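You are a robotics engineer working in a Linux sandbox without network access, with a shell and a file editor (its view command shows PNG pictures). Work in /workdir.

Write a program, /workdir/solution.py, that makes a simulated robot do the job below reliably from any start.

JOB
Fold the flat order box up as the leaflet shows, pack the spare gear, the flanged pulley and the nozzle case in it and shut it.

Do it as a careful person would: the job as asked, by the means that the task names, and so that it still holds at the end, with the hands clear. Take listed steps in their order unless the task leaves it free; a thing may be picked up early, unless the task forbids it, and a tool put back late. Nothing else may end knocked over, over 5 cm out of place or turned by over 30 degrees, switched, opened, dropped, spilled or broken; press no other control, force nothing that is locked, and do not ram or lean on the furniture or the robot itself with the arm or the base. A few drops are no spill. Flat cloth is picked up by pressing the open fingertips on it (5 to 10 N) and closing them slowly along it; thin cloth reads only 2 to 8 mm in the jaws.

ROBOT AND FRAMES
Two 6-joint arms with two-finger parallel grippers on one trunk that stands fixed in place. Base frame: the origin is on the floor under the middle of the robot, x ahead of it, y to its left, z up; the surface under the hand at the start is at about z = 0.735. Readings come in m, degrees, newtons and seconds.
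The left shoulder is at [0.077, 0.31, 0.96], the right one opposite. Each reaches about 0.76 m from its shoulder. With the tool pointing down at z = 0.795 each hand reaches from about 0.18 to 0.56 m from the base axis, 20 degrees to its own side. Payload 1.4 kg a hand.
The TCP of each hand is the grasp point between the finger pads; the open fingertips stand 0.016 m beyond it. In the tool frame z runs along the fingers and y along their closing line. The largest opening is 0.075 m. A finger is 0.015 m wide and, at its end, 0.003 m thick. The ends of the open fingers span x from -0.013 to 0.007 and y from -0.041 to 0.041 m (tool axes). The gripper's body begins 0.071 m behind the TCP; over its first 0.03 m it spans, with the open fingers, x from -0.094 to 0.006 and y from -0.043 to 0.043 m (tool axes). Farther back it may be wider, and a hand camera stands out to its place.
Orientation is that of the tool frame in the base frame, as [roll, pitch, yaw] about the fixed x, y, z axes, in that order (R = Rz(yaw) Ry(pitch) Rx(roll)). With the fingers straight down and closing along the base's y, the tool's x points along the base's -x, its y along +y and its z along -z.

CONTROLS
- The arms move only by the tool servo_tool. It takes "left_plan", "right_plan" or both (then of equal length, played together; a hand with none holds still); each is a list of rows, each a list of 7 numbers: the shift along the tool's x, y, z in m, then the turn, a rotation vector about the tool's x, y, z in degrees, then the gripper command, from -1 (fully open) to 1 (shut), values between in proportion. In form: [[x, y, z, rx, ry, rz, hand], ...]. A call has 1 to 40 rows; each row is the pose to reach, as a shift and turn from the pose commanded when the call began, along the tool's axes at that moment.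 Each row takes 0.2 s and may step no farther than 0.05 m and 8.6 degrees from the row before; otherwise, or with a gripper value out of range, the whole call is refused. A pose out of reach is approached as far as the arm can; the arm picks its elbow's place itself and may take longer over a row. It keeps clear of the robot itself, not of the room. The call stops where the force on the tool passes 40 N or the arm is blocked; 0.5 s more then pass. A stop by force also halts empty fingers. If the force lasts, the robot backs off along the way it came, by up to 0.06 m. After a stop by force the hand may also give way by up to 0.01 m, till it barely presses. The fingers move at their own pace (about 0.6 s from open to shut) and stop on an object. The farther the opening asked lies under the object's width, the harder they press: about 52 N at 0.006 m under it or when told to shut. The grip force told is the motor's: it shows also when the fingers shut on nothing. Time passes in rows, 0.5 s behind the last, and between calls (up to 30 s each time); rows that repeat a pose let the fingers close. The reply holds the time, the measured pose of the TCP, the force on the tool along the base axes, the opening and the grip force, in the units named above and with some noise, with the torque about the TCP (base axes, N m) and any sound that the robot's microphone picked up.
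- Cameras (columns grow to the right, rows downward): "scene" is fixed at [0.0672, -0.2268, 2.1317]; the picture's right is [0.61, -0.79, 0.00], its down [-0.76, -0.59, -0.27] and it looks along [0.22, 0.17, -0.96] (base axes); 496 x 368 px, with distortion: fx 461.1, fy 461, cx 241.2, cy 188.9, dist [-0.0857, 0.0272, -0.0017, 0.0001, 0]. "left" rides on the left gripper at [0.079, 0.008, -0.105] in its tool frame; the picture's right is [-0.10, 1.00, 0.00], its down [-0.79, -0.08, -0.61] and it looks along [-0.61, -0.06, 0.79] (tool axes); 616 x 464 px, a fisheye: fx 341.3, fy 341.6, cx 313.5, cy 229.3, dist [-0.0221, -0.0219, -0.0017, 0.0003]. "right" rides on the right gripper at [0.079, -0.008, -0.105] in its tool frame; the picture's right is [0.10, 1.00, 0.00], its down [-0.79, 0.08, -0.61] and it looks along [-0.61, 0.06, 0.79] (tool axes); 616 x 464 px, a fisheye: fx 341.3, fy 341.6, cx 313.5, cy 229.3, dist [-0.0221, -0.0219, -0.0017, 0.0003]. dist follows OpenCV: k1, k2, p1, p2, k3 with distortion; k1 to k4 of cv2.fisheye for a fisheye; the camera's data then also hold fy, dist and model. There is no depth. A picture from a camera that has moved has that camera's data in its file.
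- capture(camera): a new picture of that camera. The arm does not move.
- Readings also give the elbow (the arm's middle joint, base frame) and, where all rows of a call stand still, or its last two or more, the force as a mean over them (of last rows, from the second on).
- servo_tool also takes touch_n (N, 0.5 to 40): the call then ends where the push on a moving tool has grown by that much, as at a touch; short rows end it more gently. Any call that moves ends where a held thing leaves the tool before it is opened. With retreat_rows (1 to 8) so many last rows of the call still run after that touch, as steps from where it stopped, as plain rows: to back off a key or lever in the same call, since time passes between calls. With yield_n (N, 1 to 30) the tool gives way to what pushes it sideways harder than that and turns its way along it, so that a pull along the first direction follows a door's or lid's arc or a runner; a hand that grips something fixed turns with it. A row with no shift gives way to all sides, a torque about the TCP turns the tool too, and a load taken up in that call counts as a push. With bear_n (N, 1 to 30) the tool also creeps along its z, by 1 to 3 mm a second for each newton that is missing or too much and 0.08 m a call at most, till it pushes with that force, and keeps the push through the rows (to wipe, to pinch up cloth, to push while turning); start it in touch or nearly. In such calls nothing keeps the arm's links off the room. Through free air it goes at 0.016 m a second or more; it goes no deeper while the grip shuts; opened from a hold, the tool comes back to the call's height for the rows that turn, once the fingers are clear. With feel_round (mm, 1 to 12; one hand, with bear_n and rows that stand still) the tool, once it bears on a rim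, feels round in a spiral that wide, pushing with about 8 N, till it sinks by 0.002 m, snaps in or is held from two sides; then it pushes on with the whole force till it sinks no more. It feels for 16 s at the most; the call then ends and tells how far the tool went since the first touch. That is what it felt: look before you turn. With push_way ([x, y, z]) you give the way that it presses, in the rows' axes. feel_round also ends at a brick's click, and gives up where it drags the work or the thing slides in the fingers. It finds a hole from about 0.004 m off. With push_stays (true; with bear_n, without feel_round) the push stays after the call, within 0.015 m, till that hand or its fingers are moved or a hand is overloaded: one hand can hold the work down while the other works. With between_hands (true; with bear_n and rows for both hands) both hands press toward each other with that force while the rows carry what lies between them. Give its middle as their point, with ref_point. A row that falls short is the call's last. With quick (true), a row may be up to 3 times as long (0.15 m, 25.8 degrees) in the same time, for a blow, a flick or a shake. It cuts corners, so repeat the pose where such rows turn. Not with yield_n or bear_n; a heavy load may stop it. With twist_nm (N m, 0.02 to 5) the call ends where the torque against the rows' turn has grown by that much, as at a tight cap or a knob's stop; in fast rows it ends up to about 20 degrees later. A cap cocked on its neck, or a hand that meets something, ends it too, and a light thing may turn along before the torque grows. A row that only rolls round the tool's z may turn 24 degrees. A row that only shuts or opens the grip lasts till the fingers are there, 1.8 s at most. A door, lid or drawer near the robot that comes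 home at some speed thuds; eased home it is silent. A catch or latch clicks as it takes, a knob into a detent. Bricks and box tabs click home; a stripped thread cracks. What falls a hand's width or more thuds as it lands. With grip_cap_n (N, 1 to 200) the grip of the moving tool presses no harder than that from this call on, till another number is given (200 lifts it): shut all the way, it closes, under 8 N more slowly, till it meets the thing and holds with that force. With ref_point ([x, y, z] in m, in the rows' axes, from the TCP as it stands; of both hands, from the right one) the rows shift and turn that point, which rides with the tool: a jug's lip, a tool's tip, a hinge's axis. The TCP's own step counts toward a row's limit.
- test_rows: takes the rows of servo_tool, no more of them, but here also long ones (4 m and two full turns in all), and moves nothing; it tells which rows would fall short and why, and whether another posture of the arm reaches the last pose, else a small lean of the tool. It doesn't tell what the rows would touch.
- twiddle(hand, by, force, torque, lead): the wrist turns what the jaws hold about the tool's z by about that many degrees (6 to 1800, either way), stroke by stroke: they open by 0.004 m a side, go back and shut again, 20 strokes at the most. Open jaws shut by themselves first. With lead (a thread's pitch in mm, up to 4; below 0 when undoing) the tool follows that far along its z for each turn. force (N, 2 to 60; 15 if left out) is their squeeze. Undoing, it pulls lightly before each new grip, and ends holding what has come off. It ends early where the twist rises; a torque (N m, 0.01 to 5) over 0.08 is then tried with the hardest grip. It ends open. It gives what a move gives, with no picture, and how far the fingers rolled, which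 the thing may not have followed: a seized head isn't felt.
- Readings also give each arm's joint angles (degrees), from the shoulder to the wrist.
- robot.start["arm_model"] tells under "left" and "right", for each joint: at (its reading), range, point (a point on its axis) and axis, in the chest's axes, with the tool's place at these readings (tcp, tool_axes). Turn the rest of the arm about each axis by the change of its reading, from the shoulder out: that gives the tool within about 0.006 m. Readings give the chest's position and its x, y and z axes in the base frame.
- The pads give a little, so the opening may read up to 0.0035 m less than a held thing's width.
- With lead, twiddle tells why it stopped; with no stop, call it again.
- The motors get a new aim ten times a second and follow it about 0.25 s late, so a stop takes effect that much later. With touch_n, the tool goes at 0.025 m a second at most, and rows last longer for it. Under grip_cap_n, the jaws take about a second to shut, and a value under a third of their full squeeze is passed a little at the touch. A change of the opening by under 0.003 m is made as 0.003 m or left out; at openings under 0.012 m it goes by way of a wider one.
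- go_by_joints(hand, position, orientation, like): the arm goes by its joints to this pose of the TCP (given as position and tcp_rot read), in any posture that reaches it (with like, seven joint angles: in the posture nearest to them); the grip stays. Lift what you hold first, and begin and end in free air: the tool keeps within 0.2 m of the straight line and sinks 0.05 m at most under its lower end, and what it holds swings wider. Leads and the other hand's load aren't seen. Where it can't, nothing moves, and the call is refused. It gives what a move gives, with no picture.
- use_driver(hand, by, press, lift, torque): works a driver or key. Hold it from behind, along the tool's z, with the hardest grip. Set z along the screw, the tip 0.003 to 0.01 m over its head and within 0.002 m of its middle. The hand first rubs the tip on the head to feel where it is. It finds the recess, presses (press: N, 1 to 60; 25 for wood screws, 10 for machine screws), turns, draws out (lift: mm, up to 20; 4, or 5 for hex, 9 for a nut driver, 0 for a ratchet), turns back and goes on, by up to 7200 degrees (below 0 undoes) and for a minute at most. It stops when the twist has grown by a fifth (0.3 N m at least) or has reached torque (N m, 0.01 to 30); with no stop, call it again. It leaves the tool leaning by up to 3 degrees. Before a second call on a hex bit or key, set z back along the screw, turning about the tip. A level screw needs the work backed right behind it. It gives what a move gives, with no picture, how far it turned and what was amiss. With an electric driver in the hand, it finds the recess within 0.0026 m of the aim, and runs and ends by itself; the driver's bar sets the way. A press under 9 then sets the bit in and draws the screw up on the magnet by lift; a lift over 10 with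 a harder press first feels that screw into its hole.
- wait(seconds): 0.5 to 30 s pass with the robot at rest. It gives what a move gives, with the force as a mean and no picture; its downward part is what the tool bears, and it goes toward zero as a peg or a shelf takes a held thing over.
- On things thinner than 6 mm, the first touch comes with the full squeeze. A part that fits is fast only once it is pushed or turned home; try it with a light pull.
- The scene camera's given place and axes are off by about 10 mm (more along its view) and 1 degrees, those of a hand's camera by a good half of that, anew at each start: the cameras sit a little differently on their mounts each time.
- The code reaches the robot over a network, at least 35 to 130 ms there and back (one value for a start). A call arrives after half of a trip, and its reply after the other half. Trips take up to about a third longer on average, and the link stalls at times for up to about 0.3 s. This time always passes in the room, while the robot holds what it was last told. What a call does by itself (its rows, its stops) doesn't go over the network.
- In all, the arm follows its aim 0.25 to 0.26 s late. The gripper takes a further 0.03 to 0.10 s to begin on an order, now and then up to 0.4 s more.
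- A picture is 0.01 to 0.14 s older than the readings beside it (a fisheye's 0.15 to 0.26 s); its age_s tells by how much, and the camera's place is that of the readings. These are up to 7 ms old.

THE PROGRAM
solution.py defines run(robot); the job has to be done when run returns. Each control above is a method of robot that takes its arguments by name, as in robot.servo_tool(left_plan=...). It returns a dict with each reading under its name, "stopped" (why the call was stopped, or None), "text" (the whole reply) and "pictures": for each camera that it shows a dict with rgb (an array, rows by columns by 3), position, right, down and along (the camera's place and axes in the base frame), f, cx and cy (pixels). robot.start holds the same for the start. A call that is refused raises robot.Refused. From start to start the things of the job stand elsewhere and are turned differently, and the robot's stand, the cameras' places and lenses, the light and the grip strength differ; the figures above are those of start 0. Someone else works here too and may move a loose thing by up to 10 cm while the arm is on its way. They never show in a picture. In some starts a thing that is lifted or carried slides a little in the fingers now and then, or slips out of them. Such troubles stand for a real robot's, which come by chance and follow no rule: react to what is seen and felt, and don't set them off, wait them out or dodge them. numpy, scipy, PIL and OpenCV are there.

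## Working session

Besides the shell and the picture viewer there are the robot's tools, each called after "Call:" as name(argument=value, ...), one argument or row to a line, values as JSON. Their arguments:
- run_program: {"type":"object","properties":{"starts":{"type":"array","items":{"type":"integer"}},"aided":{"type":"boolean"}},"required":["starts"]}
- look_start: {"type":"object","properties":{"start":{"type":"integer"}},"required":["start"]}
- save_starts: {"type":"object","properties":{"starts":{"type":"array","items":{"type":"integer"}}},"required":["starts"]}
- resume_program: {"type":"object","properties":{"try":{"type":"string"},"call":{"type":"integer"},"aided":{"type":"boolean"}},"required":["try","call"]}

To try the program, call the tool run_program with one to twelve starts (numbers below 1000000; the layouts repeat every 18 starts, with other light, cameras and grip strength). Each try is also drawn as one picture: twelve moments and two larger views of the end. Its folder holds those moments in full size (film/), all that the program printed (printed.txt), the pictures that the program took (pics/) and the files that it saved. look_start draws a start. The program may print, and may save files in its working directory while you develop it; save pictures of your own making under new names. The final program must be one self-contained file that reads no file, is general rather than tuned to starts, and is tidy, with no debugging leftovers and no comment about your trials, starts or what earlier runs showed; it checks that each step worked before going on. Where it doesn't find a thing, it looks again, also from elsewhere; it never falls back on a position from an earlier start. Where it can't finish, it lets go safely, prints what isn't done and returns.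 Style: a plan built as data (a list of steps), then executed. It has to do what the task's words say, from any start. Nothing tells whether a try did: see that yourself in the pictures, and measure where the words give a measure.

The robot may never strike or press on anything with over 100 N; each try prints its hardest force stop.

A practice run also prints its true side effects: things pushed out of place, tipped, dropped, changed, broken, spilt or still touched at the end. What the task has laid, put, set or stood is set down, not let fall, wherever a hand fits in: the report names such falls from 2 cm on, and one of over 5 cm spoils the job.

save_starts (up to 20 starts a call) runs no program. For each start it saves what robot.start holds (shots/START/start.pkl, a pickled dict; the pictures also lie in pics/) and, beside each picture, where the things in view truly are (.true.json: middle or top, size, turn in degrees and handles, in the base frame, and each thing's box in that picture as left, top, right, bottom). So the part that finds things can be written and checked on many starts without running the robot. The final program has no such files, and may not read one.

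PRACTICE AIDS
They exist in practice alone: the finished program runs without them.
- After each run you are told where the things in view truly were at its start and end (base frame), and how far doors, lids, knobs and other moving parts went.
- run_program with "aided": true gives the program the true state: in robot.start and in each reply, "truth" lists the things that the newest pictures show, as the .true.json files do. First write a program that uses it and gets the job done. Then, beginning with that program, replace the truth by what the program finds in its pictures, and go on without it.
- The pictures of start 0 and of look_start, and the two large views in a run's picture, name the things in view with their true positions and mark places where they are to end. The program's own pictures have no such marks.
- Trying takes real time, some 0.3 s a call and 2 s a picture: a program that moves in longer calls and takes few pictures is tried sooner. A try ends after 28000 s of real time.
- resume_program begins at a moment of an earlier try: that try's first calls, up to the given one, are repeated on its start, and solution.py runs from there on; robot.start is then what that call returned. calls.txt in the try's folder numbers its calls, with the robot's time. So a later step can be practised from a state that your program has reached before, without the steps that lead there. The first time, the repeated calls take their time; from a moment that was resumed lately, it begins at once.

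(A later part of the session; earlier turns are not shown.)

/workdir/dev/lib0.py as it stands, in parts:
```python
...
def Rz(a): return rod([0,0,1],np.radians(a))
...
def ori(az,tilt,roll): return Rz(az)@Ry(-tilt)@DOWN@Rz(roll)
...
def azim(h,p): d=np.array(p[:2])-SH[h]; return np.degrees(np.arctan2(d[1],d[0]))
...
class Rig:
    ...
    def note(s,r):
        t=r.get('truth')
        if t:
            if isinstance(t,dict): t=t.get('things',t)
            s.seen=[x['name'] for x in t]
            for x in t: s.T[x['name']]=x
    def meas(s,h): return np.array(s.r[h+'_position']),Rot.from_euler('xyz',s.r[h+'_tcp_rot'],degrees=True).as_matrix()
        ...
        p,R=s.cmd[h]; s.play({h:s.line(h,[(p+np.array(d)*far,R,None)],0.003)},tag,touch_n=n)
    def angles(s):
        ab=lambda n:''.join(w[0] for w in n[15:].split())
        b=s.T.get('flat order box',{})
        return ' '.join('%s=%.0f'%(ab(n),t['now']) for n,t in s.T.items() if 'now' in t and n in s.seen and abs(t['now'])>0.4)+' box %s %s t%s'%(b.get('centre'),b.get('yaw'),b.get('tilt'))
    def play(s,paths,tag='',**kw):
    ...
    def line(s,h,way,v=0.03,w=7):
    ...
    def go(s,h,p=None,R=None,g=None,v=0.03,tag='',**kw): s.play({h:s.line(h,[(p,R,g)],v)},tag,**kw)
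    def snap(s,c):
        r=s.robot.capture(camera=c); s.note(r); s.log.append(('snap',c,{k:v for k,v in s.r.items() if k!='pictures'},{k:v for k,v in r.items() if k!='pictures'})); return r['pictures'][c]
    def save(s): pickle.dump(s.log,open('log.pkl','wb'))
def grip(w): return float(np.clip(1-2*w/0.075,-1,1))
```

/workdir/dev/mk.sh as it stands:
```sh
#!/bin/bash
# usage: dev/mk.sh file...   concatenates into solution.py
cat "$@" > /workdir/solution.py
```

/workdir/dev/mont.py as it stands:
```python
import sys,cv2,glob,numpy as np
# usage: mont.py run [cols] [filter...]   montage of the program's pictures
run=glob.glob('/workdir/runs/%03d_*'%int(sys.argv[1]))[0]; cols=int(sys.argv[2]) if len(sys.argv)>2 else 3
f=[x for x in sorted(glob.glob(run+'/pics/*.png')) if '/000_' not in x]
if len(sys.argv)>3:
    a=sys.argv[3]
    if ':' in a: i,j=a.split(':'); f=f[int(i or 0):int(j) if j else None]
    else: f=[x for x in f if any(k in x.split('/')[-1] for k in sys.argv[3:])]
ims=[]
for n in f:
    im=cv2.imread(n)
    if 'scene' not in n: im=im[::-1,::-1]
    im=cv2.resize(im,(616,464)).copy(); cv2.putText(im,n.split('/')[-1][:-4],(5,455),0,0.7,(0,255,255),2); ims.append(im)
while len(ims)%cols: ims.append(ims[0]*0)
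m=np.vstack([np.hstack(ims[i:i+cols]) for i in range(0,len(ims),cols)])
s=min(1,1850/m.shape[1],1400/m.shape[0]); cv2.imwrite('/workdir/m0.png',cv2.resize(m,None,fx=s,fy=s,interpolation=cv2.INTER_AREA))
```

Call:
run_program(
  starts=[3],
  aided=true,
)

```text
start 3: the program ran to its end; ended at 42 s after 29 calls; force stops 0; side effects: order box is still touched; picture: runs/005_start3/film.png
truly, at the start (base frame, m): flat order box middle [0.489, -0.182, 0.736], turned 177.0 degrees; spare gear middle [0.403, 0.12, 0.754], turned -78.0 degrees; flat order box inside top [0.489, -0.184, 0.738], turned 177.0 degrees; flanged pulley middle [0.484, 0.138, 0.754], turned -78.0 degrees; nozzle case middle [0.565, 0.156, 0.754], turned -74.0 degrees; flat order box right side middle [0.373, -0.176, 0.736], turned to 0.0 degrees (shut 90.0, open 0.0); flat order box right front ear middle [0.379, -0.074, 0.736], turned to -0.0 degrees (shut 90.0, open 0.0); flat order box right back ear middle [0.368, -0.276, 0.736], turned to 0.0 degrees (shut 90.0, open 0.0); flat order box front wall middle [0.494, -0.082, 0.736], turned to -0.0 degrees (shut 90.0, open 0.0); flat order box wall top middle [0.496, -0.054, 0.736], turned to -0.0 degrees (shut 90.0, open 0.0); flat order box inner wall middle [0.497, -0.028, 0.736], turned to 0.0 degrees (shut 90.0, open 0.0); flat order box back wall middle [0.483, -0.283, 0.736], turned to -0.0 degrees (shut 90.0, open 0.0); flat order box right lid wing middle [0.373, -0.376, 0.736], turned to 0.0 degrees (shut 90.0, open 0.0); flat order box lid middle [0.478, -0.378, 0.736], turned to 0.0 degrees (shut 90.0, open 0.0); flat order box left side middle [0.604, -0.189, 0.736], turned to 0.0 degrees (shut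 90.0, open 0.0); flat order box left front ear middle [0.61, -0.087, 0.736], turned to -0.0 degrees (shut 90.0, open 0.0)
truly, at the end (base frame, m): flat order box middle [0.495, -0.189, 0.736], turned 176.0 degrees; spare gear middle [0.403, 0.12, 0.754], turned -78.0 degrees; flat order box inside top [0.495, -0.19, 0.738], turned 176.0 degrees; flanged pulley middle [0.484, 0.138, 0.754], turned -78.0 degrees; nozzle case middle [0.565, 0.156, 0.754], turned -74.0 degrees; flat order box front wall middle [0.502, -0.088, 0.737], turned to 0.0 degrees (shut 90.0, open 0.0); flat order box wall top middle [0.504, -0.061, 0.737], turned to -0.0 degrees (shut 90.0, open 0.0); flat order box right side middle [0.38, -0.18, 0.737], turned to 0.0 degrees (shut 90.0, open 0.0); flat order box inner wall middle [0.506, -0.034, 0.737], turned to -0.0 degrees (shut 90.0, open 0.0); flat order box left front ear middle [0.618, -0.095, 0.737], turned to 0.0 degrees (shut 90.0, open 0.0); flat order box right back ear middle [0.373, -0.28, 0.737], turned to 0.0 degrees (shut 90.0, open 0.0); flat order box left side middle [0.61, -0.197, 0.737], turned to 0.0 degrees (shut 90.0, open 0.0); flat order box right front ear middle [0.387, -0.078, 0.737], turned to 0.0 degrees (shut 90.0, open 0.0); flat order box back wall middle [0.488, -0.289, 0.736], turned to 0.0 degrees (shut 90.0, open 0.0); flat order box left back ear middle [0.603, -0.297, 0.737], turned to 0.0 degrees (shut 90.0, open 0.0); flat order box right lid wing middle [0.376, -0.38, 0.737], turned to 0.0 degrees (shut 90.0, open 0.0)
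truly, parts that move: flat order box right side turns from 90 (shut) to 0 (open) degrees: 0 at the start, 0 to 0 on the way, 0 at the end; flat order box right front ear turns from 90 (shut) to 0 (open) degrees: -0 at the start, -0 to -0 on the way, 0 at the end; flat order box right back ear turns from 90 (shut) to 0 (open) degrees: 0 at the start, 0 to 0 on the way, 0 at the end; flat order box front wall turns from 90 (shut) to 0 (open) degrees: -0 at the start, -0 to -0 on the way, 0 at the end; flat order box wall top turns from 90 (shut) to 0 (open) degrees: -0 at the start, -0 to -0 on the way, -0 at the end; flat order box inner wall turns from 90 (shut) to 0 (open) degrees: 0 at the start, 0 to 0 on the way, -0 at the end; flat order box back wall turns from 90 (shut) to 0 (open) degrees: -0 at the start, -0 to -0 on the way, 0 at the end; flat order box right lid wing turns from 90 (shut) to 0 (open) degrees: 0 at the start, 0 to 0 on the way, 0 at the end
p [ 0.3221 -0.193   0.853 ] e [-0.7 -0.2 -3.5] [-0.2  0.3 -0.4] F [-2.8 -1.2  5. ] w 0.0 |  box [0.494, -0.188, 0.736] 176.0 t0
 14.3  r p [ 0.3281 -0.1916  0.7731] e [-1.7 -1.9 -3.6] [-0.2  0.5 -0.1] F [-2.3 -1.   4.4] w 0.0 |  box [0.494, -0.188, 0.736] 176.0 t0
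 15.9  r p [ 0.3284 -0.1917  0.7563] e [-2.  -1.8 -4.8] [-0.3  0.5 -0.1] F [-3.6 -1.5  6.7] w 0.0 |  box [0.494, -0.188, 0.736] 176.0 t0
 17.1 in r p [ 0.3292 -0.1922  0.7561] e [ 7.2 -1.8 -3.6] [-0.6 -0.6 -0.2] F [-7.9 -3.1 15.1] w 0.0 |  box [0.494, -0.188, 0.736] 176.0 t0
 18.0 in r p [ 0.3297 -0.1923  0.7558] e [11.7 -2.  -3.3] [-0.7 -1.4 -0.5] F [-9.6 -3.8 18. ] w 0.0 |  box [0.494, -0.188, 0.736] 176.0 t0
 19.0 in r p [ 0.3304 -0.1926  0.7556] e [16.  -2.  -3.1] [-0.9 -2.4 -0.9] F [-12.   -4.8  22.7] w 0.0 |  box [0.494, -0.188, 0.736] 176.0 t0
 19.9 in r p [ 0.3309 -0.1928  0.7555] e [20.5 -2.  -3. ] [-0.9 -3.4 -1.2] F [-13.7  -5.5  25.8] w 0.0 |  box [0.494, -0.188, 0.736] 176.0 t0
 20.9 in r p [ 0.3314 -0.193   0.7553] e [25.  -2.1 -2.8] [-1.3 -4.2 -1.6] F [-15.5  -6.5  30. ] w 0.0 |  box [0.494, -0.188, 0.736] 176.0 t0
 21.9 up r p [ 0.3316 -0.1927  0.7557] e [24.8 -2.4  1.8] [-1.2 -4.5 -1.6] F [-11.2  -3.8  20.1] w 0.0 |  box [0.494, -0.188, 0.736] 176.0 t0
 22.9 up r p [ 0.3319 -0.1929  0.7563] e [24.5 -2.2  7.2] [-1.1 -4.9 -1.6] F [-7.  -1.2 10.5] w 0.0 |  box [0.494, -0.188, 0.736] 176.0 t0
 23.8 up r p [ 0.3513 -0.1944  0.7648] e [ 8.1 -0.8  5.7] [ 0.1 -1.8 -0.7] F [ 1.1  1.4 -4.5] w 0.0 |  box [0.495, -0.188, 0.736] 176.0 t0
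 24.7 up r p [ 0.3594 -0.1937  0.772 ] e [ 4.  -1.7  3.5] [-0.1 -0.6 -0.4] F [ 2.5  1.8 -5.6] w 0.0 |  box [0.495, -0.188, 0.736] 176.0 t0
 26.1 up r p [ 0.3675 -0.1953  0.7819] e [ 3.9 -0.6  3.6] [-0.  -0.6  0.1] F [ 2.3  1.3 -5. ] w 0.0 |  box [0.495, -0.188, 0.736] 176.0 t0
 27.2 up r p [ 0.3803 -0.1956  0.7888] e [ 1.  -0.8  0.7] [-0.1  0.1  0.2] F [ 1.5  0.8 -2.8] w 0.0 |  box [0.495, -0.188, 0.736] 176.0 t0
 28.4 up r p [ 0.3911 -0.1964  0.7908] e [ 0.2 -0.5 -1.3] [0.  0.4 0.3] F [ 0.6  0.2 -0.9] w 0.0 |  box [0.495, -0.188, 0.736] 176.0 t0
 29.5 up r p [ 0.3998 -0.1971  0.7904] e [ 1.5 -0.3 -0.9] [0.1 0.3 0.3] F [ 0.8  0.2 -1.3] w 0.0 |  box [0.495, -0.188, 0.736] 176.0 t0
 30.8  r p [ 0.3221 -0.1934  0.7986] e [-0.7  0.2  0.9] [-0.  -0.4  0. ] F [-0.2 -0.   0.1] w 0.0 |  box [0.495, -0.188, 0.736] 176.0 t0
 box [0.495, -0.188, 0.736] 176.0 t0
 box [0.495, -0.188, 0.736] 176.0 t0
 box [0.495, -0.189, 0.736] 176.0 t0
 box [0.495, -0.189, 0.736] 176.0 t0
```

```bash
cd /workdir; python3 - <<'EOF'
s=open('dev/lib0.py').read()
s=s.replace("    def angles(s):","""    def W(s,x,y,z):
        b=s.T['flat order box']; c=np.array(b['centre']); c[2]=0.735
        return c+Rz(b['yaw'])@np.array([x,y,z])
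    def fix(s,h,p,n=3,tol=0.0005,tag='fix'):
        for k in range(n):
            e=p-s.meas(h)[0]
            if np.abs(e).max()<tol: break
            s.go(h,s.cmd[h][0]+e,tag=tag)
    def angles(s):""")
open('dev/lib0.py','w').write(s)
EOF
cat > dev/p2.py <<'EOF'
def run(robot):
    G=Rig(robot); W=G.W
    b=G.T['flat order box']
    G.go('right',[0.3,-0.4,0.95],ori(0,0,0))
    p=W(-0.02,-0.055,0.003); R=ori(azim('left',p),40,0); t=R[:,2]*0.016
    G.play({'left':G.line('left',[([0.42,0.1,0.95],R,1),(p-t+[0,0,0.05],R,1)])})
    G.go('left',p-t+[0,0,-0.025],tag='hold',v=0.01)
    R=ori(b['yaw']-180,15,90); t=R[:,2]*0.016
    G.go('right',W(0.16,0.02,0.10)-t,R,1)
    G.go('right',W(0.155,0.02,0.02)-t,R,1)
    G.go('right',W(0.155,0.02,0.002)-t,R,1,v=0.004)
    z0=G.meas('right')[0][2]
    G.snap('right')
    for x in [0.15,0.145,0.14,0.135]:
        p=W(x,0.02,0)-t; p[2]=z0+0.0012
        G.go('right',p+[0,0,0.001],tag='in',v=0.004)
        G.fix('right',p,2)
        G.snap('right')
    for x,z in [(0.13,0.008),(0.128,0.014),(0.125,0.021),(0.12,0.026),(0.11,0.036),(0.10,0.04),(0.09,0.04),(0.08,0.04)]: G.go('right',W(x,0.02,z)-t,tag='up',v=0.004)
    G.snap('right'); G.snap('scene')
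    G.go('right',W(0.16,0.02,0.05)-t)
    for k in range(3):
        G.note(robot.wait(seconds=3)); print(G.angles())
    G.snap('right'); G.snap('scene'); print(G.angles())
    G.save()
EOF
dev/mk.sh dev/kin.py dev/lib0.py dev/p2.py
```

```text
(no output)
```

Call:
run_program(
  starts=[3],
  aided=true,
)

```text
start 3: the program ran to its end; ended at 46 s after 39 calls; force stops 0; side effects: order box is still touched; picture: runs/006_start3/film.png
truly, at the start (base frame, m): flat order box middle [0.489, -0.182, 0.736], turned 177.0 degrees; spare gear middle [0.403, 0.12, 0.754], turned -78.0 degrees; flat order box inside top [0.489, -0.184, 0.738], turned 177.0 degrees; flanged pulley middle [0.484, 0.138, 0.754], turned -78.0 degrees; nozzle case middle [0.565, 0.156, 0.754], turned -74.0 degrees; flat order box right side middle [0.373, -0.176, 0.736], turned to 0.0 degrees (shut 90.0, open 0.0); flat order box right front ear middle [0.379, -0.074, 0.736], turned to -0.0 degrees (shut 90.0, open 0.0); flat order box right back ear middle [0.368, -0.276, 0.736], turned to 0.0 degrees (shut 90.0, open 0.0); flat order box front wall middle [0.494, -0.082, 0.736], turned to -0.0 degrees (shut 90.0, open 0.0); flat order box wall top middle [0.496, -0.054, 0.736], turned to -0.0 degrees (shut 90.0, open 0.0); flat order box inner wall middle [0.497, -0.028, 0.736], turned to 0.0 degrees (shut 90.0, open 0.0); flat order box back wall middle [0.483, -0.283, 0.736], turned to -0.0 degrees (shut 90.0, open 0.0); flat order box right lid wing middle [0.373, -0.376, 0.736], turned to 0.0 degrees (shut 90.0, open 0.0); flat order box lid middle [0.478, -0.378, 0.736], turned to 0.0 degrees (shut 90.0, open 0.0); flat order box left side middle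 [0.604, -0.189, 0.736], turned to 0.0 degrees (shut 90.0, open 0.0); flat order box left front ear middle [0.61, -0.087, 0.736], turned to -0.0 degrees (shut 90.0, open 0.0)
truly, at the end (base frame, m): flat order box middle [0.495, -0.188, 0.736], turned 176.0 degrees; spare gear middle [0.403, 0.12, 0.754], turned -78.0 degrees; flat order box inside top [0.495, -0.19, 0.738], turned 176.0 degrees; flanged pulley middle [0.484, 0.138, 0.754], turned -78.0 degrees; nozzle case middle [0.565, 0.156, 0.754], turned -74.0 degrees; flat order box front wall middle [0.502, -0.088, 0.737], turned to 0.0 degrees (shut 90.0, open 0.0); flat order box wall top middle [0.504, -0.061, 0.737], turned to -0.0 degrees (shut 90.0, open 0.0); flat order box right side middle [0.379, -0.18, 0.736], turned to 0.0 degrees (shut 90.0, open 0.0); flat order box inner wall middle [0.506, -0.034, 0.737], turned to -0.0 degrees (shut 90.0, open 0.0); flat order box left front ear middle [0.617, -0.094, 0.737], turned to 0.0 degrees (shut 90.0, open 0.0); flat order box right back ear middle [0.372, -0.28, 0.737], turned to 0.0 degrees (shut 90.0, open 0.0); flat order box left side middle [0.61, -0.197, 0.737], turned to 0.0 degrees (shut 90.0, open 0.0); flat order box right front ear middle [0.387, -0.078, 0.737], turned to 0.0 degrees (shut 90.0, open 0.0); flat order box back wall middle [0.488, -0.289, 0.736], turned to 0.0 degrees (shut 90.0, open 0.0); flat order box left back ear middle [0.603, -0.297, 0.737], turned to 0.0 degrees (shut 90.0, open 0.0); flat order box right lid wing middle [0.375, -0.38, 0.737], turned to 0.0 degrees (shut 90.0, open 0.0)
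truly, parts that move: flat order box right side turns from 90 (shut) to 0 (open) degrees: 0 at the start, 0 to 0 on the way, 0 at the end; flat order box right front ear turns from 90 (shut) to 0 (open) degrees: -0 at the start, -0 to -0 on the way, 0 at the end; flat order box right back ear turns from 90 (shut) to 0 (open) degrees: 0 at the start, 0 to 0 on the way, 0 at the end; flat order box front wall turns from 90 (shut) to 0 (open) degrees: -0 at the start, -0 to -0 on the way, 0 at the end; flat order box wall top turns from 90 (shut) to 0 (open) degrees: -0 at the start, -0 to -0 on the way, -0 at the end; flat order box inner wall turns from 90 (shut) to 0 (open) degrees: 0 at the start, 0 to 0 on the way, -0 at the end; flat order box back wall turns from 90 (shut) to 0 (open) degrees: -0 at the start, -0 to -0 on the way, 0 at the end; flat order box right lid wing turns from 90 (shut) to 0 (open) degrees: 0 at the start, 0 to 0 on the way, 0 at the end
fix r p [ 0.3436 -0.1982  0.7572] e [ 0.3 -0.9 -1.4] [-0.2  0.1  0. ] F [-0.3  0.   0.7] w 0.0 |  box [0.494, -0.188, 0.736] 176.0 t0
 20.7 fix r p [ 0.3436 -0.1981  0.7572] e [ 0.6 -0.5 -1.7] [-0.2  0.1  0. ] F [-0.7 -0.3  1.9] w 0.0 |  box [0.494, -0.188, 0.736] 176.0 t0
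 21.7 in r p [ 0.3484 -0.1969  0.759 ] e [ 0.4 -1.1 -1.1] [-0.3  0.3  0. ] F [ 0.3  0.4 -0.6] w 0.0 |  box [0.494, -0.188, 0.736] 176.0 t0
 22.4 fix r p [ 0.3473 -0.1977  0.7569] e [ 1.9 -1.3 -1.1] [-0.1  0.   0. ] F [ 0.2  0.5 -1.3] w 0.0 |  box [0.494, -0.188, 0.736] 176.0 t0
 23.2 fix r p [ 0.3487 -0.1982  0.7567] e [ 2.  -1.1 -0.9] [-0.1  0.   0. ] F [ 0.2  0.5 -1.2] w 0.0 |  box [0.494, -0.188, 0.736] 176.0 t0
 24.0 in r p [ 0.3534 -0.1974  0.7592] e [ 0.4 -0.9 -1.3] [-0.2  0.3  0. ] F [ 0.2  0.3 -0.5] w 0.0 |  box [0.494, -0.188, 0.736] 176.0 t0
 24.7 fix r p [ 0.3533 -0.1979  0.7581] e [ 0.9 -1.3 -2.5] [-0.2  0.2  0. ] F [-0.4  0.   0.7] w 0.0 |  box [0.494, -0.188, 0.736] 176.0 t0
 25.5 fix r p [ 0.3535 -0.1982  0.7579] e [ 1.2 -1.5 -3.5] [-0.3  0.2 -0.2] F [-1.1 -0.3  2.6] w 0.0 |  box [0.494, -0.188, 0.736] 176.0 t0
 26.5 up r p [ 0.3577 -0.1975  0.7605] e [ 1.1 -1.2 -2. ] [-0.4  0.4 -0.2] F [-0.1  0.2  0.5] w 0.0 |  box [0.494, -0.188, 0.736] 176.0 t0
 27.5 up r p [ 0.3559 -0.1983  0.7612] e [ 4.9 -0.5  3.3] [-0.1 -0.7 -0.1] F [ 1.   1.1 -3.8] w 0.0 |  box [0.494, -0.188, 0.736] 176.0 t0
 28.5 up r p [ 0.3596 -0.1985  0.7677] e [ 4.2 -0.5  3.8] [-0.  -0.7 -0.1] F [ 1.2  1.2 -4.3] w 0.0 |  box [0.494, -0.188, 0.736] 176.0 t0
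 29.4 up r p [ 0.3646 -0.1988  0.7728] e [ 4.2 -0.6  3.7] [-0.  -0.6 -0.1] F [ 1.3  1.2 -4.5] w 0.0 |  box [0.494, -0.188, 0.736] 176.0 t0
 30.7 up r p [ 0.3751 -0.1996  0.7822] e [ 3.6 -0.5  4.3] [ 0.1 -0.6  0. ] F [ 1.4  1.2 -4.7] w 0.0 |  box [0.494, -0.188, 0.736] 176.0 t0
 31.9 up r p [ 0.3871 -0.2001  0.7899] e [ 1.6 -0.7  0.6] [0.  0.1 0. ] F [ 0.9  0.7 -2.5] w 0.0 |  box [0.494, -0.188, 0.736] 176.0 t0
 33.0 up r p [ 0.398  -0.201   0.7922] e [ 0.7 -0.5 -1.7] [0.  0.4 0. ] F [ 0.3  0.2 -0.9] w 0.0 |  box [0.494, -0.188, 0.736] 176.0 t0
 34.2 up r p [ 0.4083 -0.2027  0.7923] e [ 0.4  0.5 -1.8] [0.  0.5 0.1] F [ 0.3 -0.  -0.3] w 0.0 |  box [0.494, -0.188, 0.736] 176.0 t0
 35.4  r p [ 0.329  -0.1961  0.7994] e [-0.1 -0.5  1.1] [-0.2 -0.4 -0.3] F [-0.5 -0.1  1.3] w 0.0 |  box [0.495, -0.188, 0.736] 176.0 t0
 box [0.495, -0.188, 0.736] 176.0 t0
 box [0.495, -0.188, 0.736] 176.0 t0
 box [0.495, -0.188, 0.736] 176.0 t0
 box [0.495, -0.188, 0.736] 176.0 t0
```

```bash
cd /workdir; cut -c1-150 runs/006_start3/printed.txt | head -14; python3 dev/mont.py 6 3 0:6
```

```text
  2.4  r p [ 0.2963 -0.4003  0.9506] e [ 3.7  0.3 -0.6] [ 0.1 -0.3  0.2] F [-0.5 -0.2 -1.3] w 0.0749 |  box [0.489, -0.182, 0.736] 177.0 t0
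  7.7  l p [ 0.5048 -0.1197  0.8052] e [-0.4 -1.3 -4.9] [0.5 0.4 0.3] F [ 0.7 -0.6 -0.8] w 0.0 |  box [0.489, -0.182, 0.736] 177.0 t0
  9.8 hold l p [ 0.514  -0.1301  0.7556] e [ -9.6   9.1 -30.3] [2.5 2.5 0.3] F [-2.5  2.3  5.8] w 0.0 |  box [0.494, -0.188, 0.736] 176.0 t0
 13.2  r p [ 0.3306 -0.1969  0.8548] e [-1.7  0.3 -4.3] [-0.6  0.4 -0.2] F [-2.  -1.3  5.7] w 0.0 |  box [0.494, -0.188, 0.736] 176.0 t0
 14.3  r p [ 0.336  -0.1953  0.7743] e [-2.2 -1.6 -3.8] [-0.6  0.5 -0.1] F [-1.5 -0.8  4.7] w 0.0 |  box [0.494, -0.188, 0.736] 176.0 t0
 15.9  r p [ 0.336  -0.1953  0.7557] e [-2.2 -1.6 -3.2] [-0.4  0.3 -0.2] F [-1.5 -0.8  4.4] w 0.0 |  box [0.494, -0.188, 0.736] 176.0 t0
 16.9 in r p [ 0.3364 -0.1965  0.7566] e [ 2.4 -0.8  1.3] [-0.2 -0.3 -0.1] F [ 0.6  0.8 -2.2] w 0.0 |  box [0.494, -0.188, 0.736] 176.0 t0
 17.6 fix r p [ 0.3395 -0.1971  0.7578] e [ 1.8 -0.9  0.4] [-0.2 -0.1 -0. ] F [ 0.6  0.7 -1.9] w 0.0 |  box [0.494, -0.188, 0.736] 176.0 t0
 18.4 fix r p [ 0.3396 -0.1972  0.7577] e [ 1.  -1.  -0.4] [-0.2 -0.1 -0. ] F [-0.   0.3 -0.3] w 0.0 |  box [0.494, -0.188, 0.736] 176.0 t0
 19.1 in r p [ 0.3437 -0.1961  0.759 ] e [ 0.1 -1.5 -1.1] [-0.4  0.3  0. ] F [ 0.4  0.5 -0.8] w 0.0 |  box [0.494, -0.188, 0.736] 176.0 t0
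 19.9 fix r p [ 0.3436 -0.1982  0.7572] e [ 0.3 -0.9 -1.4] [-0.2  0.1  0. ] F [-0.3  0.   0.7] w 0.0 |  box [0.494, -0.188, 0.736] 176.0 t0
 20.7 fix r p [ 0.3436 -0.1981  0.7572] e [ 0.6 -0.5 -1.7] [-0.2  0.1  0. ] F [-0.7 -0.3  1.9] w 0.0 |  box [0.494, -0.188, 0.736] 176.0 t0
 21.7 in r p [ 0.3484 -0.1969  0.759 ] e [ 0.4 -1.1 -1.1] [-0.3  0.3  0. ] F [ 0.3  0.4 -0.6] w 0.0 |  box [0.494, -0.188, 0.736] 176.0 t0
 22.4 fix r p [ 0.3473 -0.1977  0.7569] e [ 1.9 -1.3 -1.1] [-0.1  0.   0. ] F [ 0.2  0.5 -1.3] w 0.0 |  box [0.494, -0.188, 0.736] 176.0 t0
```

View /workdir/m0.png

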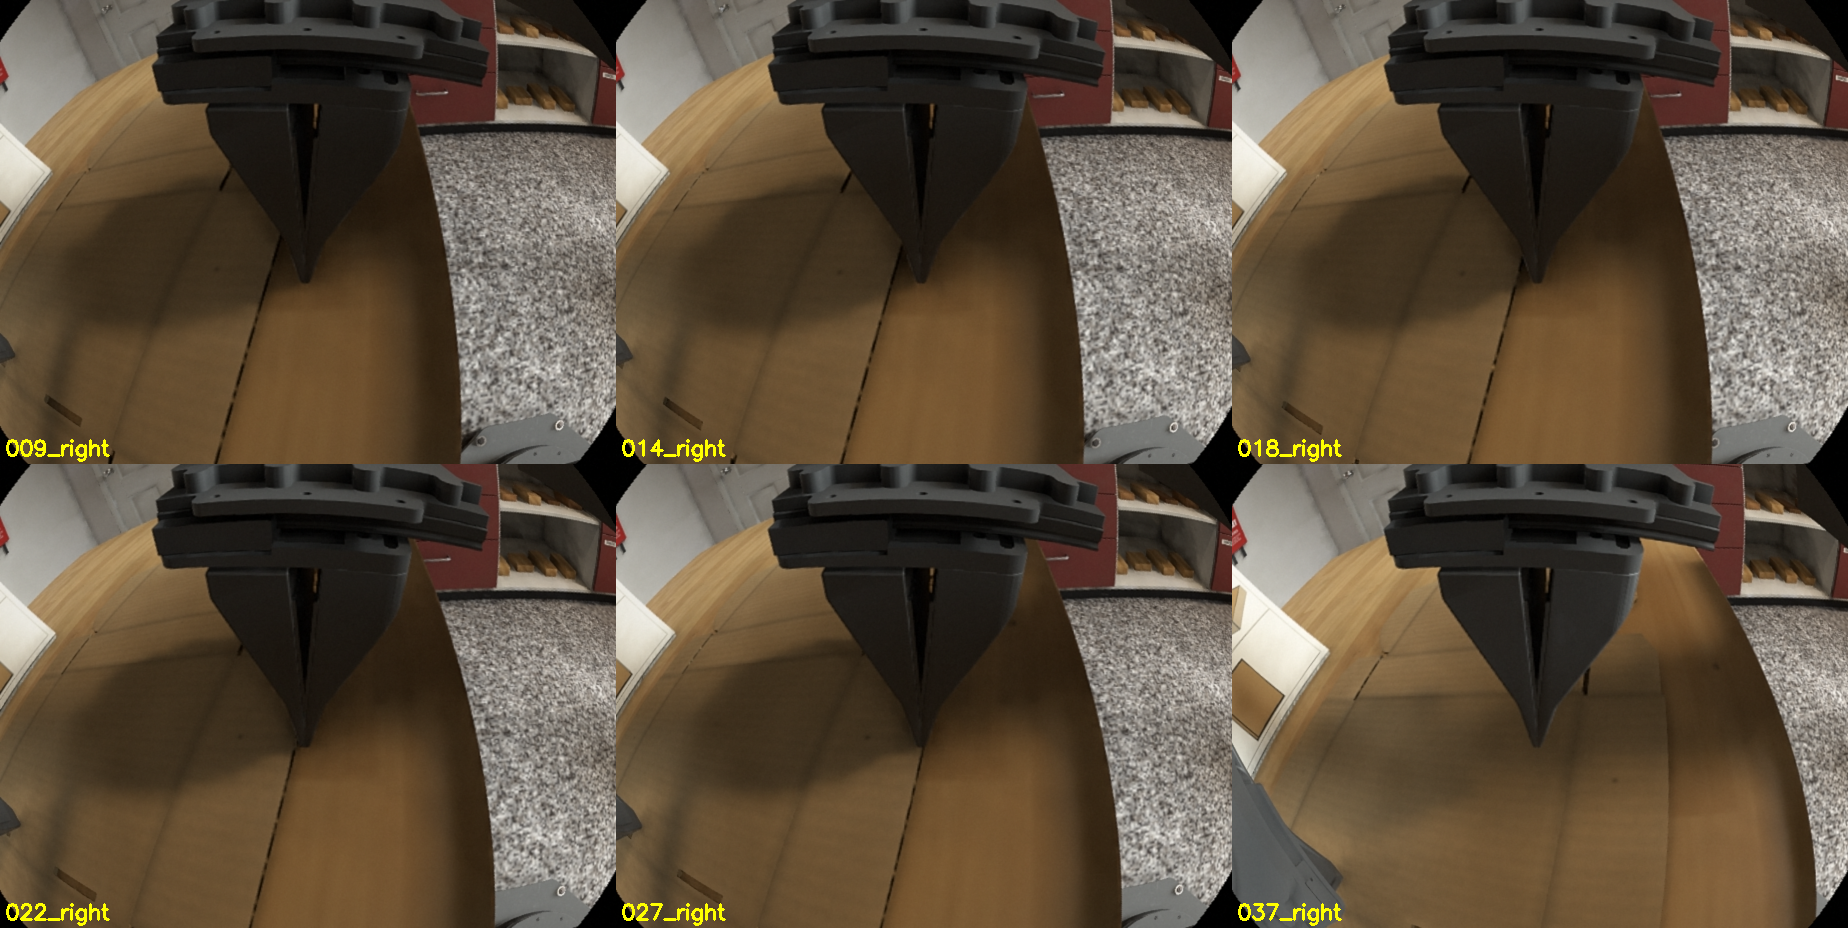

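```bash
cd /workdir; cat > dev/p2.py <<'EOF'
def run(robot):
    G=Rig(robot); W=G.W
    b=G.T['flat order box']
    G.go('right',[0.3,-0.4,0.95],ori(0,0,0))
    p=W(-0.02,-0.055,0.003); R=ori(azim('left',p),40,0); t=R[:,2]*0.016
    G.play({'left':G.line('left',[([0.42,0.1,0.95],R,1),(p-t+[0,0,0.05],R,1)])})
    G.go('left',p-t+[0,0,-0.025],tag='hold',v=0.01)
    R=ori(b['yaw']-180,6,90); w=0.07
    s=np.sign(-R[0,1]); t=R[:,2]*0.016+s*R[:,1]*w/2
    G.go('right',W(0.16,0.02,0.10)-t,R,grip(w))
    G.go('right',W(0.15,0.02,0.02)-t,R)
    for z in [0.004,0.002,0,-0.002]: G.go('right',W(0.15,0.02,z)-t,R,v=0.004,tag='dn')
    G.snap('right')
    for x in [0.14,0.13,0.12]:
        G.go('right',W(x,0.02,-0.001)-t,tag='in',v=0.004)
    G.snap('right')
    for x,z in [(0.12,0.004),(0.118,0.01),(0.115,0.016),(0.11,0.021),(0.105,0.026),(0.10,0.03),(0.09,0.03),(0.08,0.03),(0.07,0.03)]:
        G.go('right',W(x,0.02,z)-t,tag='up',v=0.004)
        if z==0.016: G.snap('right')
    G.snap('right'); G.snap('scene')
    G.go('right',W(0.12,0.02,0.03)-t)
    G.go('right',W(0.12,0.02,0.07)-t)
    for k in range(3):
        G.note(robot.wait(seconds=3)); print(G.angles())
    G.snap('right'); G.snap('scene'); print(G.angles())
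    G.save()
EOF
dev/mk.sh dev/kin.py dev/lib0.py dev/p2.py
```

```text
(no output)
```

Call:
run_program(
  starts=[3],
  aided=true,
)

```text
start 3: the program ran to its end; ended at 44 s after 33 calls; force stops 0; side effects: order box is still touched; picture: runs/007_start3/film.png
truly, at the start (base frame, m): flat order box middle [0.489, -0.182, 0.736], turned 177.0 degrees; spare gear middle [0.403, 0.12, 0.754], turned -78.0 degrees; flat order box inside top [0.489, -0.184, 0.738], turned 177.0 degrees; flanged pulley middle [0.484, 0.138, 0.754], turned -78.0 degrees; nozzle case middle [0.565, 0.156, 0.754], turned -74.0 degrees; flat order box right side middle [0.373, -0.176, 0.736], turned to 0.0 degrees (shut 90.0, open 0.0); flat order box right front ear middle [0.379, -0.074, 0.736], turned to -0.0 degrees (shut 90.0, open 0.0); flat order box right back ear middle [0.368, -0.276, 0.736], turned to 0.0 degrees (shut 90.0, open 0.0); flat order box front wall middle [0.494, -0.082, 0.736], turned to -0.0 degrees (shut 90.0, open 0.0); flat order box wall top middle [0.496, -0.054, 0.736], turned to -0.0 degrees (shut 90.0, open 0.0); flat order box inner wall middle [0.497, -0.028, 0.736], turned to 0.0 degrees (shut 90.0, open 0.0); flat order box back wall middle [0.483, -0.283, 0.736], turned to -0.0 degrees (shut 90.0, open 0.0); flat order box right lid wing middle [0.373, -0.376, 0.736], turned to 0.0 degrees (shut 90.0, open 0.0); flat order box lid middle [0.478, -0.378, 0.736], turned to 0.0 degrees (shut 90.0, open 0.0); flat order box left side middle [0.604, -0.189, 0.736], turned to 0.0 degrees (shut 90.0, open 0.0); flat order box left front ear middle [0.61, -0.087, 0.736], turned to -0.0 degrees (shut 90.0, open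 0.0)
truly, at the end (base frame, m): flat order box middle [0.499, -0.19, 0.736], turned 177.0 degrees; spare gear middle [0.403, 0.12, 0.754], turned -78.0 degrees; flat order box inside top [0.499, -0.191, 0.738], turned 177.0 degrees; flanged pulley middle [0.484, 0.138, 0.754], turned -78.0 degrees; nozzle case middle [0.565, 0.156, 0.754], turned -74.0 degrees; flat order box front wall middle [0.504, -0.089, 0.737], turned to 0.0 degrees (shut 90.0, open 0.0); flat order box wall top middle [0.505, -0.062, 0.737], turned to -0.0 degrees (shut 90.0, open 0.0); flat order box right side middle [0.384, -0.185, 0.737], turned to 0.4 degrees (shut 90.0, open 0.0); flat order box inner wall middle [0.506, -0.035, 0.737], turned to -0.0 degrees (shut 90.0, open 0.0); flat order box left front ear middle [0.619, -0.092, 0.737], turned to 0.0 degrees (shut 90.0, open 0.0); flat order box right back ear middle [0.379, -0.285, 0.737], turned to 0.0 degrees (shut 90.0, open 0.0); flat order box left side middle [0.615, -0.195, 0.737], turned to 0.0 degrees (shut 90.0, open 0.0); flat order box right front ear middle [0.388, -0.082, 0.737], turned to 0.0 degrees (shut 90.0, open 0.0); flat order box back wall middle [0.495, -0.29, 0.736], turned to 0.0 degrees (shut 90.0, open 0.0); flat order box left back ear middle [0.61, -0.295, 0.737], turned to 0.0 degrees (shut 90.0, open 0.0); flat order box right lid wing middle [0.385, -0.384, 0.737], turned to 0.0 degrees (shut 90.0, open 0.0)
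truly, parts that move: flat order box right side turns from 90 (shut) to 0 (open) degrees: 0 at the start, 0 to 0.7 on the way, 0.4 at the end; flat order box right front ear turns from 90 (shut) to 0 (open) degrees: -0 at the start, -0 to -0 on the way, 0 at the end; flat order box right back ear turns from 90 (shut) to 0 (open) degrees: 0 at the start, 0 to 0 on the way, 0 at the end; flat order box front wall turns from 90 (shut) to 0 (open) degrees: -0 at the start, -0 to -0 on the way, 0 at the end; flat order box wall top turns from 90 (shut) to 0 (open) degrees: -0 at the start, -0 to -0 on the way, -0 at the end; flat order box inner wall turns from 90 (shut) to 0 (open) degrees: 0 at the start, 0 to 0 on the way, -0 at the end; flat order box back wall turns from 90 (shut) to 0 (open) degrees: -0 at the start, -0 to -0 on the way, 0 at the end; flat order box right lid wing turns from 90 (shut) to 0 (open) degrees: 0 at the start, 0 to 0 on the way, 0 at the end
.494, -0.188, 0.736] 176.0 t0
 18.1 dn r p [ 0.3786 -0.1975  0.7573] e [-2.5 -1.7 -4.7] [-0.3  0.2  0. ] F [-0.9 -0.6  3.7] w 0.0719 |  box [0.494, -0.188, 0.736] 176.0 t0
 19.3 in r p [ 0.3795 -0.1977  0.7559] e [ 6.5 -2.2 -2.3] [-0.4 -1.1 -0.2] F [-1.1  0.3  0.9] w 0.0719 |  box [0.494, -0.188, 0.736] 176.0 t0
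 20.5 in r p [ 0.3852 -0.1982  0.7552] e [10.8 -2.4 -1.6] [-0.3 -2.1 -0.3] F [-1.6  0.2  1.2] w 0.0719 |  box [0.494, -0.188, 0.736] 176.0 t0
 21.6 in r p [ 0.3927 -0.1986  0.755 ] e [13.3 -2.7 -1.4] [-0.3 -2.5 -0.6] F [-1.9  0.4  1. ] w 0.0719 |  box [0.495, -0.188, 0.736] 176.0 t0
 22.6 up r p [ 0.3949 -0.2006  0.7563] e [12.1 -0.7  2.3] [-0.  -2.3 -0.4] F [-1.2  0.4 -0.6] w 0.0719 | rs=1 box [0.497, -0.189, 0.737] 177.0 t0
 23.8 up r p [ 0.4052 -0.2027  0.7621] e [ 6.  -1.8  2.5] [-0.2 -1.3 -0. ] F [-0.4  0.7 -1.4] w 0.0719 | rs=0 box [0.499, -0.189, 0.736] 177.0 t0
 24.7 up r p [ 0.4122 -0.2032  0.7671] e [ 4.  -1.5  3.5] [-0.1 -0.9 -0. ] F [ 0.1  0.7 -2. ] w 0.0719 | rs=0 box [0.499, -0.189, 0.736] 177.0 t0
 25.7 up r p [ 0.4179 -0.2036  0.7723] e [ 3.3 -1.3  3.3] [-0.1 -0.8  0.1] F [ 0.1  0.6 -1.7] w 0.0719 | rs=0 box [0.499, -0.189, 0.736] 177.0 t0
 26.6 up r p [ 0.4228 -0.2039  0.7771] e [ 3.4 -1.3  3.5] [-0.1 -0.7  0.1] F [ 0.2  0.7 -2.2] w 0.0719 | rs=0 box [0.499, -0.189, 0.736] 177.0 t0
 27.6 up r p [ 0.4293 -0.2032  0.7833] e [ 1.9 -2.3  1.3] [-0.2 -0.3 -0. ] F [ 0.2  0.7 -1.7] w 0.0719 | rs=0 box [0.499, -0.189, 0.736] 177.0 t0
 28.7 up r p [ 0.4406 -0.2034  0.7871] e [ 0.6 -2.6 -2.5] [-0.3  0.1  0. ] F [-0.1  0.4 -0.2] w 0.0719 | rs=0 box [0.499, -0.189, 0.736] 177.0 t0
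 29.9 up r p [ 0.4505 -0.2044  0.7871] e [ 0.7 -2.1 -2.5] [-0.2  0.2  0.1] F [ 0.   0.4 -0.6] w 0.0719 | rs=0 box [0.499, -0.189, 0.736] 177.0 t0
 30.8 up r p [ 0.4545 -0.2045  0.7877] e [ 6.6 -2.5 -3.1] [-0.2  0.2  0.1] F [ 0.6  1.2 -3.9] w 0.0719 | rs=0 box [0.499, -0.189, 0.736] 177.0 t0
   !! None ['right hand out of reach, approached as far as the arm can: row 2 (row 2: the arm would meet the other arm; short by 0.003 m and 0.0 degrees)']
 31.9  r p [ 0.4111 -0.2067  0.779 ] e [0.1 2.3 5.6] [ 0.1 -0.8 -0.2] F [-0.1 -0.4  0.9] w 0.0719 | rs=0 box [0.499, -0.19, 0.736] 177.0 t0
 32.8  r p [ 0.4072 -0.2073  0.8167] e [4.  1.9 7.9] [ 0.  -1.1 -0.2] F [ 0.4  0.4 -2.3] w 0.0719 | rs=0 box [0.499, -0.19, 0.736] 177.0 t0
rs=0 box [0.499, -0.19, 0.736] 177.0 t0
rs=0 box [0.499, -0.19, 0.736] 177.0 t0
 box [0.499, -0.19, 0.736] 177.0 t0
 box [0.499, -0.19, 0.736] 177.0 t0
```

```bash
cd /workdir; cat > dev/p2.py <<'EOF'
def run(robot):
    G=Rig(robot); W=G.W
    b=G.T['flat order box']
    R=ori(0,0,0); t=R[:,2]*0.016
    p=W(0,0.06,0.003)
    G.go('right',p-t+[0,0,0.05],R,1)
    G.go('right',p-t+[0,0,-0.005],v=0.01,tag='press')
    G.go('right',p-t+[-0.09,0.03,-0.005],v=0.01,tag='drag')
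    G.go('right',p-t+[-0.08,0.03,0.05],v=0.01,tag='drag')
    G.snap('scene')
    G.go('right',[0.28,-0.35,0.9],ori(0,0,0))
    p=W(0.0,-0.055,0.003); R=ori(azim('left',p),35,0); t=R[:,2]*0.016
    G.play({'left':G.line('left',[([0.42,0.1,0.95],R,1),(p-t+[0,0,0.05],R,1)])})
    G.go('left',p-t+[0,0,-0.03],tag='hold',v=0.01)
    G.snap('left')
    b=G.T['flat order box']
    R=ori(b['yaw']-180,30,90); w=0.07
    s=np.sign(-R[0,1]); t=R[:,2]*0.016+s*R[:,1]*w/2
    G.go('right',W(0.15,0.03,0.10)-t,R,grip(w))
    G.go('right',W(0.15,0.03,-0.02)-t,R,v=0.01)
    G.snap('right')
    for x,z in [(0.135,-0.02),(0.125,-0.015),(0.12,-0.005),(0.115,0.005),(0.11,0.01),(0.105,0.015)]:
        G.go('right',W(x,0.03,z)-t,tag='up',v=0.004)
    G.snap('right')
    G.go('right',W(0.15,0.03,0.015)-t,tag='rel',v=0.01)
    for x,z in [(0.12,0.012),(0.11,0.015),(0.10,0.015),(0.09,0.02),(0.08,0.02)]:
        G.go('right',W(x,0.03,z)-t,tag='up',v=0.004)
    G.snap('right'); G.snap('scene')
    G.go('right',W(0.15,0.03,0.02)-t)
    for k in range(3):
        G.note(robot.wait(seconds=3)); print(G.angles())
    G.snap('right'); G.snap('scene'); print(G.angles())
    G.save()
EOF
dev/mk.sh dev/kin.py dev/lib0.py dev/p2.py
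```

```text
(no output)
```

Call:
run_program(
  starts=[3],
  aided=true,
)

```text
start 3: the program ran to its end; ended at 54 s after 33 calls; force stops 4, the hardest at 53 N; side effects: none; picture: runs/008_start3/film.png
truly, at the start (base frame, m): flat order box middle [0.489, -0.182, 0.736], turned 177.0 degrees; spare gear middle [0.403, 0.12, 0.754], turned -78.0 degrees; flat order box inside top [0.489, -0.184, 0.738], turned 177.0 degrees; flanged pulley middle [0.484, 0.138, 0.754], turned -78.0 degrees; nozzle case middle [0.565, 0.156, 0.754], turned -74.0 degrees; flat order box right side middle [0.373, -0.176, 0.736], turned to 0.0 degrees (shut 90.0, open 0.0); flat order box right front ear middle [0.379, -0.074, 0.736], turned to -0.0 degrees (shut 90.0, open 0.0); flat order box right back ear middle [0.368, -0.276, 0.736], turned to 0.0 degrees (shut 90.0, open 0.0); flat order box front wall middle [0.494, -0.082, 0.736], turned to -0.0 degrees (shut 90.0, open 0.0); flat order box wall top middle [0.496, -0.054, 0.736], turned to -0.0 degrees (shut 90.0, open 0.0); flat order box inner wall middle [0.497, -0.028, 0.736], turned to 0.0 degrees (shut 90.0, open 0.0); flat order box back wall middle [0.483, -0.283, 0.736], turned to -0.0 degrees (shut 90.0, open 0.0); flat order box right lid wing middle [0.373, -0.376, 0.736], turned to 0.0 degrees (shut 90.0, open 0.0); flat order box lid middle [0.478, -0.378, 0.736], turned to 0.0 degrees (shut 90.0, open 0.0); flat order box left side middle [0.604, -0.189, 0.736], turned to 0.0 degrees (shut 90.0, open 0.0); flat order box left front ear middle [0.61, -0.087, 0.736], turned to -0.0 degrees (shut 90.0, open 0.0)
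truly, at the end (base frame, m): flat order box middle [0.448, -0.176, 0.737], turned 175.0 degrees; spare gear middle [0.403, 0.12, 0.754], turned -78.0 degrees; flat order box inside top [0.448, -0.178, 0.738], turned 175.0 degrees; nozzle case middle [0.565, 0.156, 0.754], turned -74.0 degrees; flat order box front wall middle [0.457, -0.076, 0.737], turned to 0.0 degrees (shut 90.0, open 0.0); flat order box right side middle [0.333, -0.166, 0.737], turned to -0.0 degrees (shut 90.0, open 0.0); flat order box wall top middle [0.459, -0.049, 0.737], turned to 0.0 degrees (shut 90.0, open 0.0); flat order box right back ear middle [0.324, -0.266, 0.737], turned to 0.1 degrees (shut 90.0, open 0.0); flat order box inner wall middle [0.461, -0.022, 0.737], turned to 0.0 degrees (shut 90.0, open 0.0); flat order box right front ear middle [0.342, -0.064, 0.737], turned to 0.0 degrees (shut 90.0, open 0.0); flat order box left front ear middle [0.572, -0.084, 0.737], turned to 0.0 degrees (shut 90.0, open 0.0); flat order box left side middle [0.563, -0.186, 0.737], turned to 0.1 degrees (shut 90.0, open 0.0); flat order box back wall middle [0.439, -0.277, 0.737], turned to -0.0 degrees (shut 90.0, open 0.0); flat order box right lid wing middle [0.326, -0.366, 0.737], turned to 0.0 degrees (shut 90.0, open 0.0); flat order box left back ear middle [0.554, -0.286, 0.737], turned to 0.1 degrees (shut 90.0, open 0.0); flat order box lid middle [0.431, -0.372, 0.737], turned to 0.0 degrees (shut 90.0, open 0.0)
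truly, parts that move: flat order box right side turns from 90 (shut) to 0 (open) degrees: 0 at the start, 0 to 0.1 on the way, -0 at the end; flat order box right front ear turns from 90 (shut) to 0 (open) degrees: -0 at the start, -0 to -0 on the way, 0 at the end; flat order box right back ear turns from 90 (shut) to 0 (open) degrees: 0 at the start, 0 to 0.1 on the way, 0.1 at the end; flat order box front wall turns from 90 (shut) to 0 (open) degrees: -0 at the start, -0 to -0 on the way, 0 at the end; flat order box wall top turns from 90 (shut) to 0 (open) degrees: -0 at the start, -0 to -0 on the way, 0 at the end; flat order box inner wall turns from 90 (shut) to 0 (open) degrees: 0 at the start, 0 to 0 on the way, 0 at the end; flat order box back wall turns from 90 (shut) to 0 (open) degrees: -0 at the start, -0 to -0 on the way, -0 at the end; flat order box right lid wing turns from 90 (shut) to 0 (open) degrees: 0 at the start, 0 to 0 on the way, 0 at the end
 is now the measured one']
 27.6 up r p [ 0.3185 -0.1939  0.774 ] e [ 24.6  -3.  -22.6] [-1.  -0.6 -0.6] F [-54.  -23.6  88.5] w 0.07 |  box [0.448, -0.176, 0.737] 175.0 t0
   !! stopped in row 5 (right hand): the force on the tool passed its limit at 44 N (the readings are from after the stop); the commanded pose is now the measured one ['stopped in row 5 (right hand): the force on the tool passed its limit at 44 N (the readings are from after the stop); the commanded pose is now the measured one']
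 29.2 up r p [ 0.3192 -0.1943  0.7734] e [ 28.9  -3.1 -12. ] [-1.4 -1.2 -1.3] F [-35.5 -17.   60.7] w 0.07 |  box [0.448, -0.176, 0.737] 175.0 t0
   !! stopped in row 6 (right hand): the force on the tool passed its limit at 44 N (the readings are from after the stop); the commanded pose is now the measured one ['stopped in row 6 (right hand): the force on the tool passed its limit at 44 N (the readings are from after the stop); the commanded pose is now the measured one']
 31.5 up r p [ 0.3243 -0.1954  0.7687] e [28.7 -2.4  2.7] [-1.2 -5.5 -1.5] F [-14.5  -6.3  23.4] w 0.07 |  box [0.448, -0.176, 0.737] 175.0 t0
 32.5 up r p [ 0.3252 -0.1957  0.7686] e [32.8 -2.5  7.8] [-1.1 -6.4 -1.6] F [-10.7  -3.6  15.2] w 0.07 |  box [0.448, -0.176, 0.737] 175.0 t0
 33.4 up r p [ 0.3259 -0.1957  0.7687] e [37.1 -3.  12.7] [-0.9 -7.2 -1.8] F [-7.  -0.6  6.3] w 0.07 |  box [0.448, -0.176, 0.737] 175.0 t0
 35.0 rel r p [ 0.3165 -0.1958  0.7768] e [1.7 1.  4.6] [ 0.4 -0.7  0.2] F [ 4.9  2.5 -9.1] w 0.07 |  box [0.448, -0.176, 0.737] 175.0 t0
 37.1 up r p [ 0.3476 -0.1983  0.7773] e [0.5 0.9 1.1] [0.4 0.4 0.6] F [ 3.1  1.  -4.6] w 0.07 |  box [0.448, -0.176, 0.737] 175.0 t0
 38.3 up r p [ 0.3572 -0.1992  0.7792] e [0.8 1.  2.2] [0.4 0.4 0.6] F [ 4.2  1.5 -6.3] w 0.07 |  box [0.448, -0.176, 0.737] 175.0 t0
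 39.4 up r p [ 0.3667 -0.2006  0.7789] e [1.3 1.5 2.5] [0.4 0.3 0.6] F [ 3.3  1.1 -4.8] w 0.07 |  box [0.448, -0.176, 0.737] 175.0 t0
 40.6 up r p [ 0.3759 -0.2015  0.7834] e [2.1 1.5 3. ] [0.4 0.2 0.6] F [ 3.5  1.2 -5.2] w 0.07 |  box [0.448, -0.176, 0.737] 175.0 t0
 41.7 up r p [ 0.3867 -0.2024  0.7852] e [1.2 1.5 1.2] [0.4 0.4 0.6] F [ 2.4  0.6 -3.3] w 0.07 |  box [0.448, -0.176, 0.737] 175.0 t0
 43.0  r p [ 0.3171 -0.1959  0.7818] e [1.1 1.1 4.6] [ 0.4 -0.5  0.2] F [ 5.5  2.7 -9.8] w 0.07 |  box [0.448, -0.176, 0.737] 175.0 t0
 box [0.448, -0.176, 0.737] 175.0 t0
 box [0.448, -0.176, 0.737] 175.0 t0
 box [0.448, -0.176, 0.737] 175.0 t0
 box [0.448, -0.176, 0.737] 175.0 t0
```

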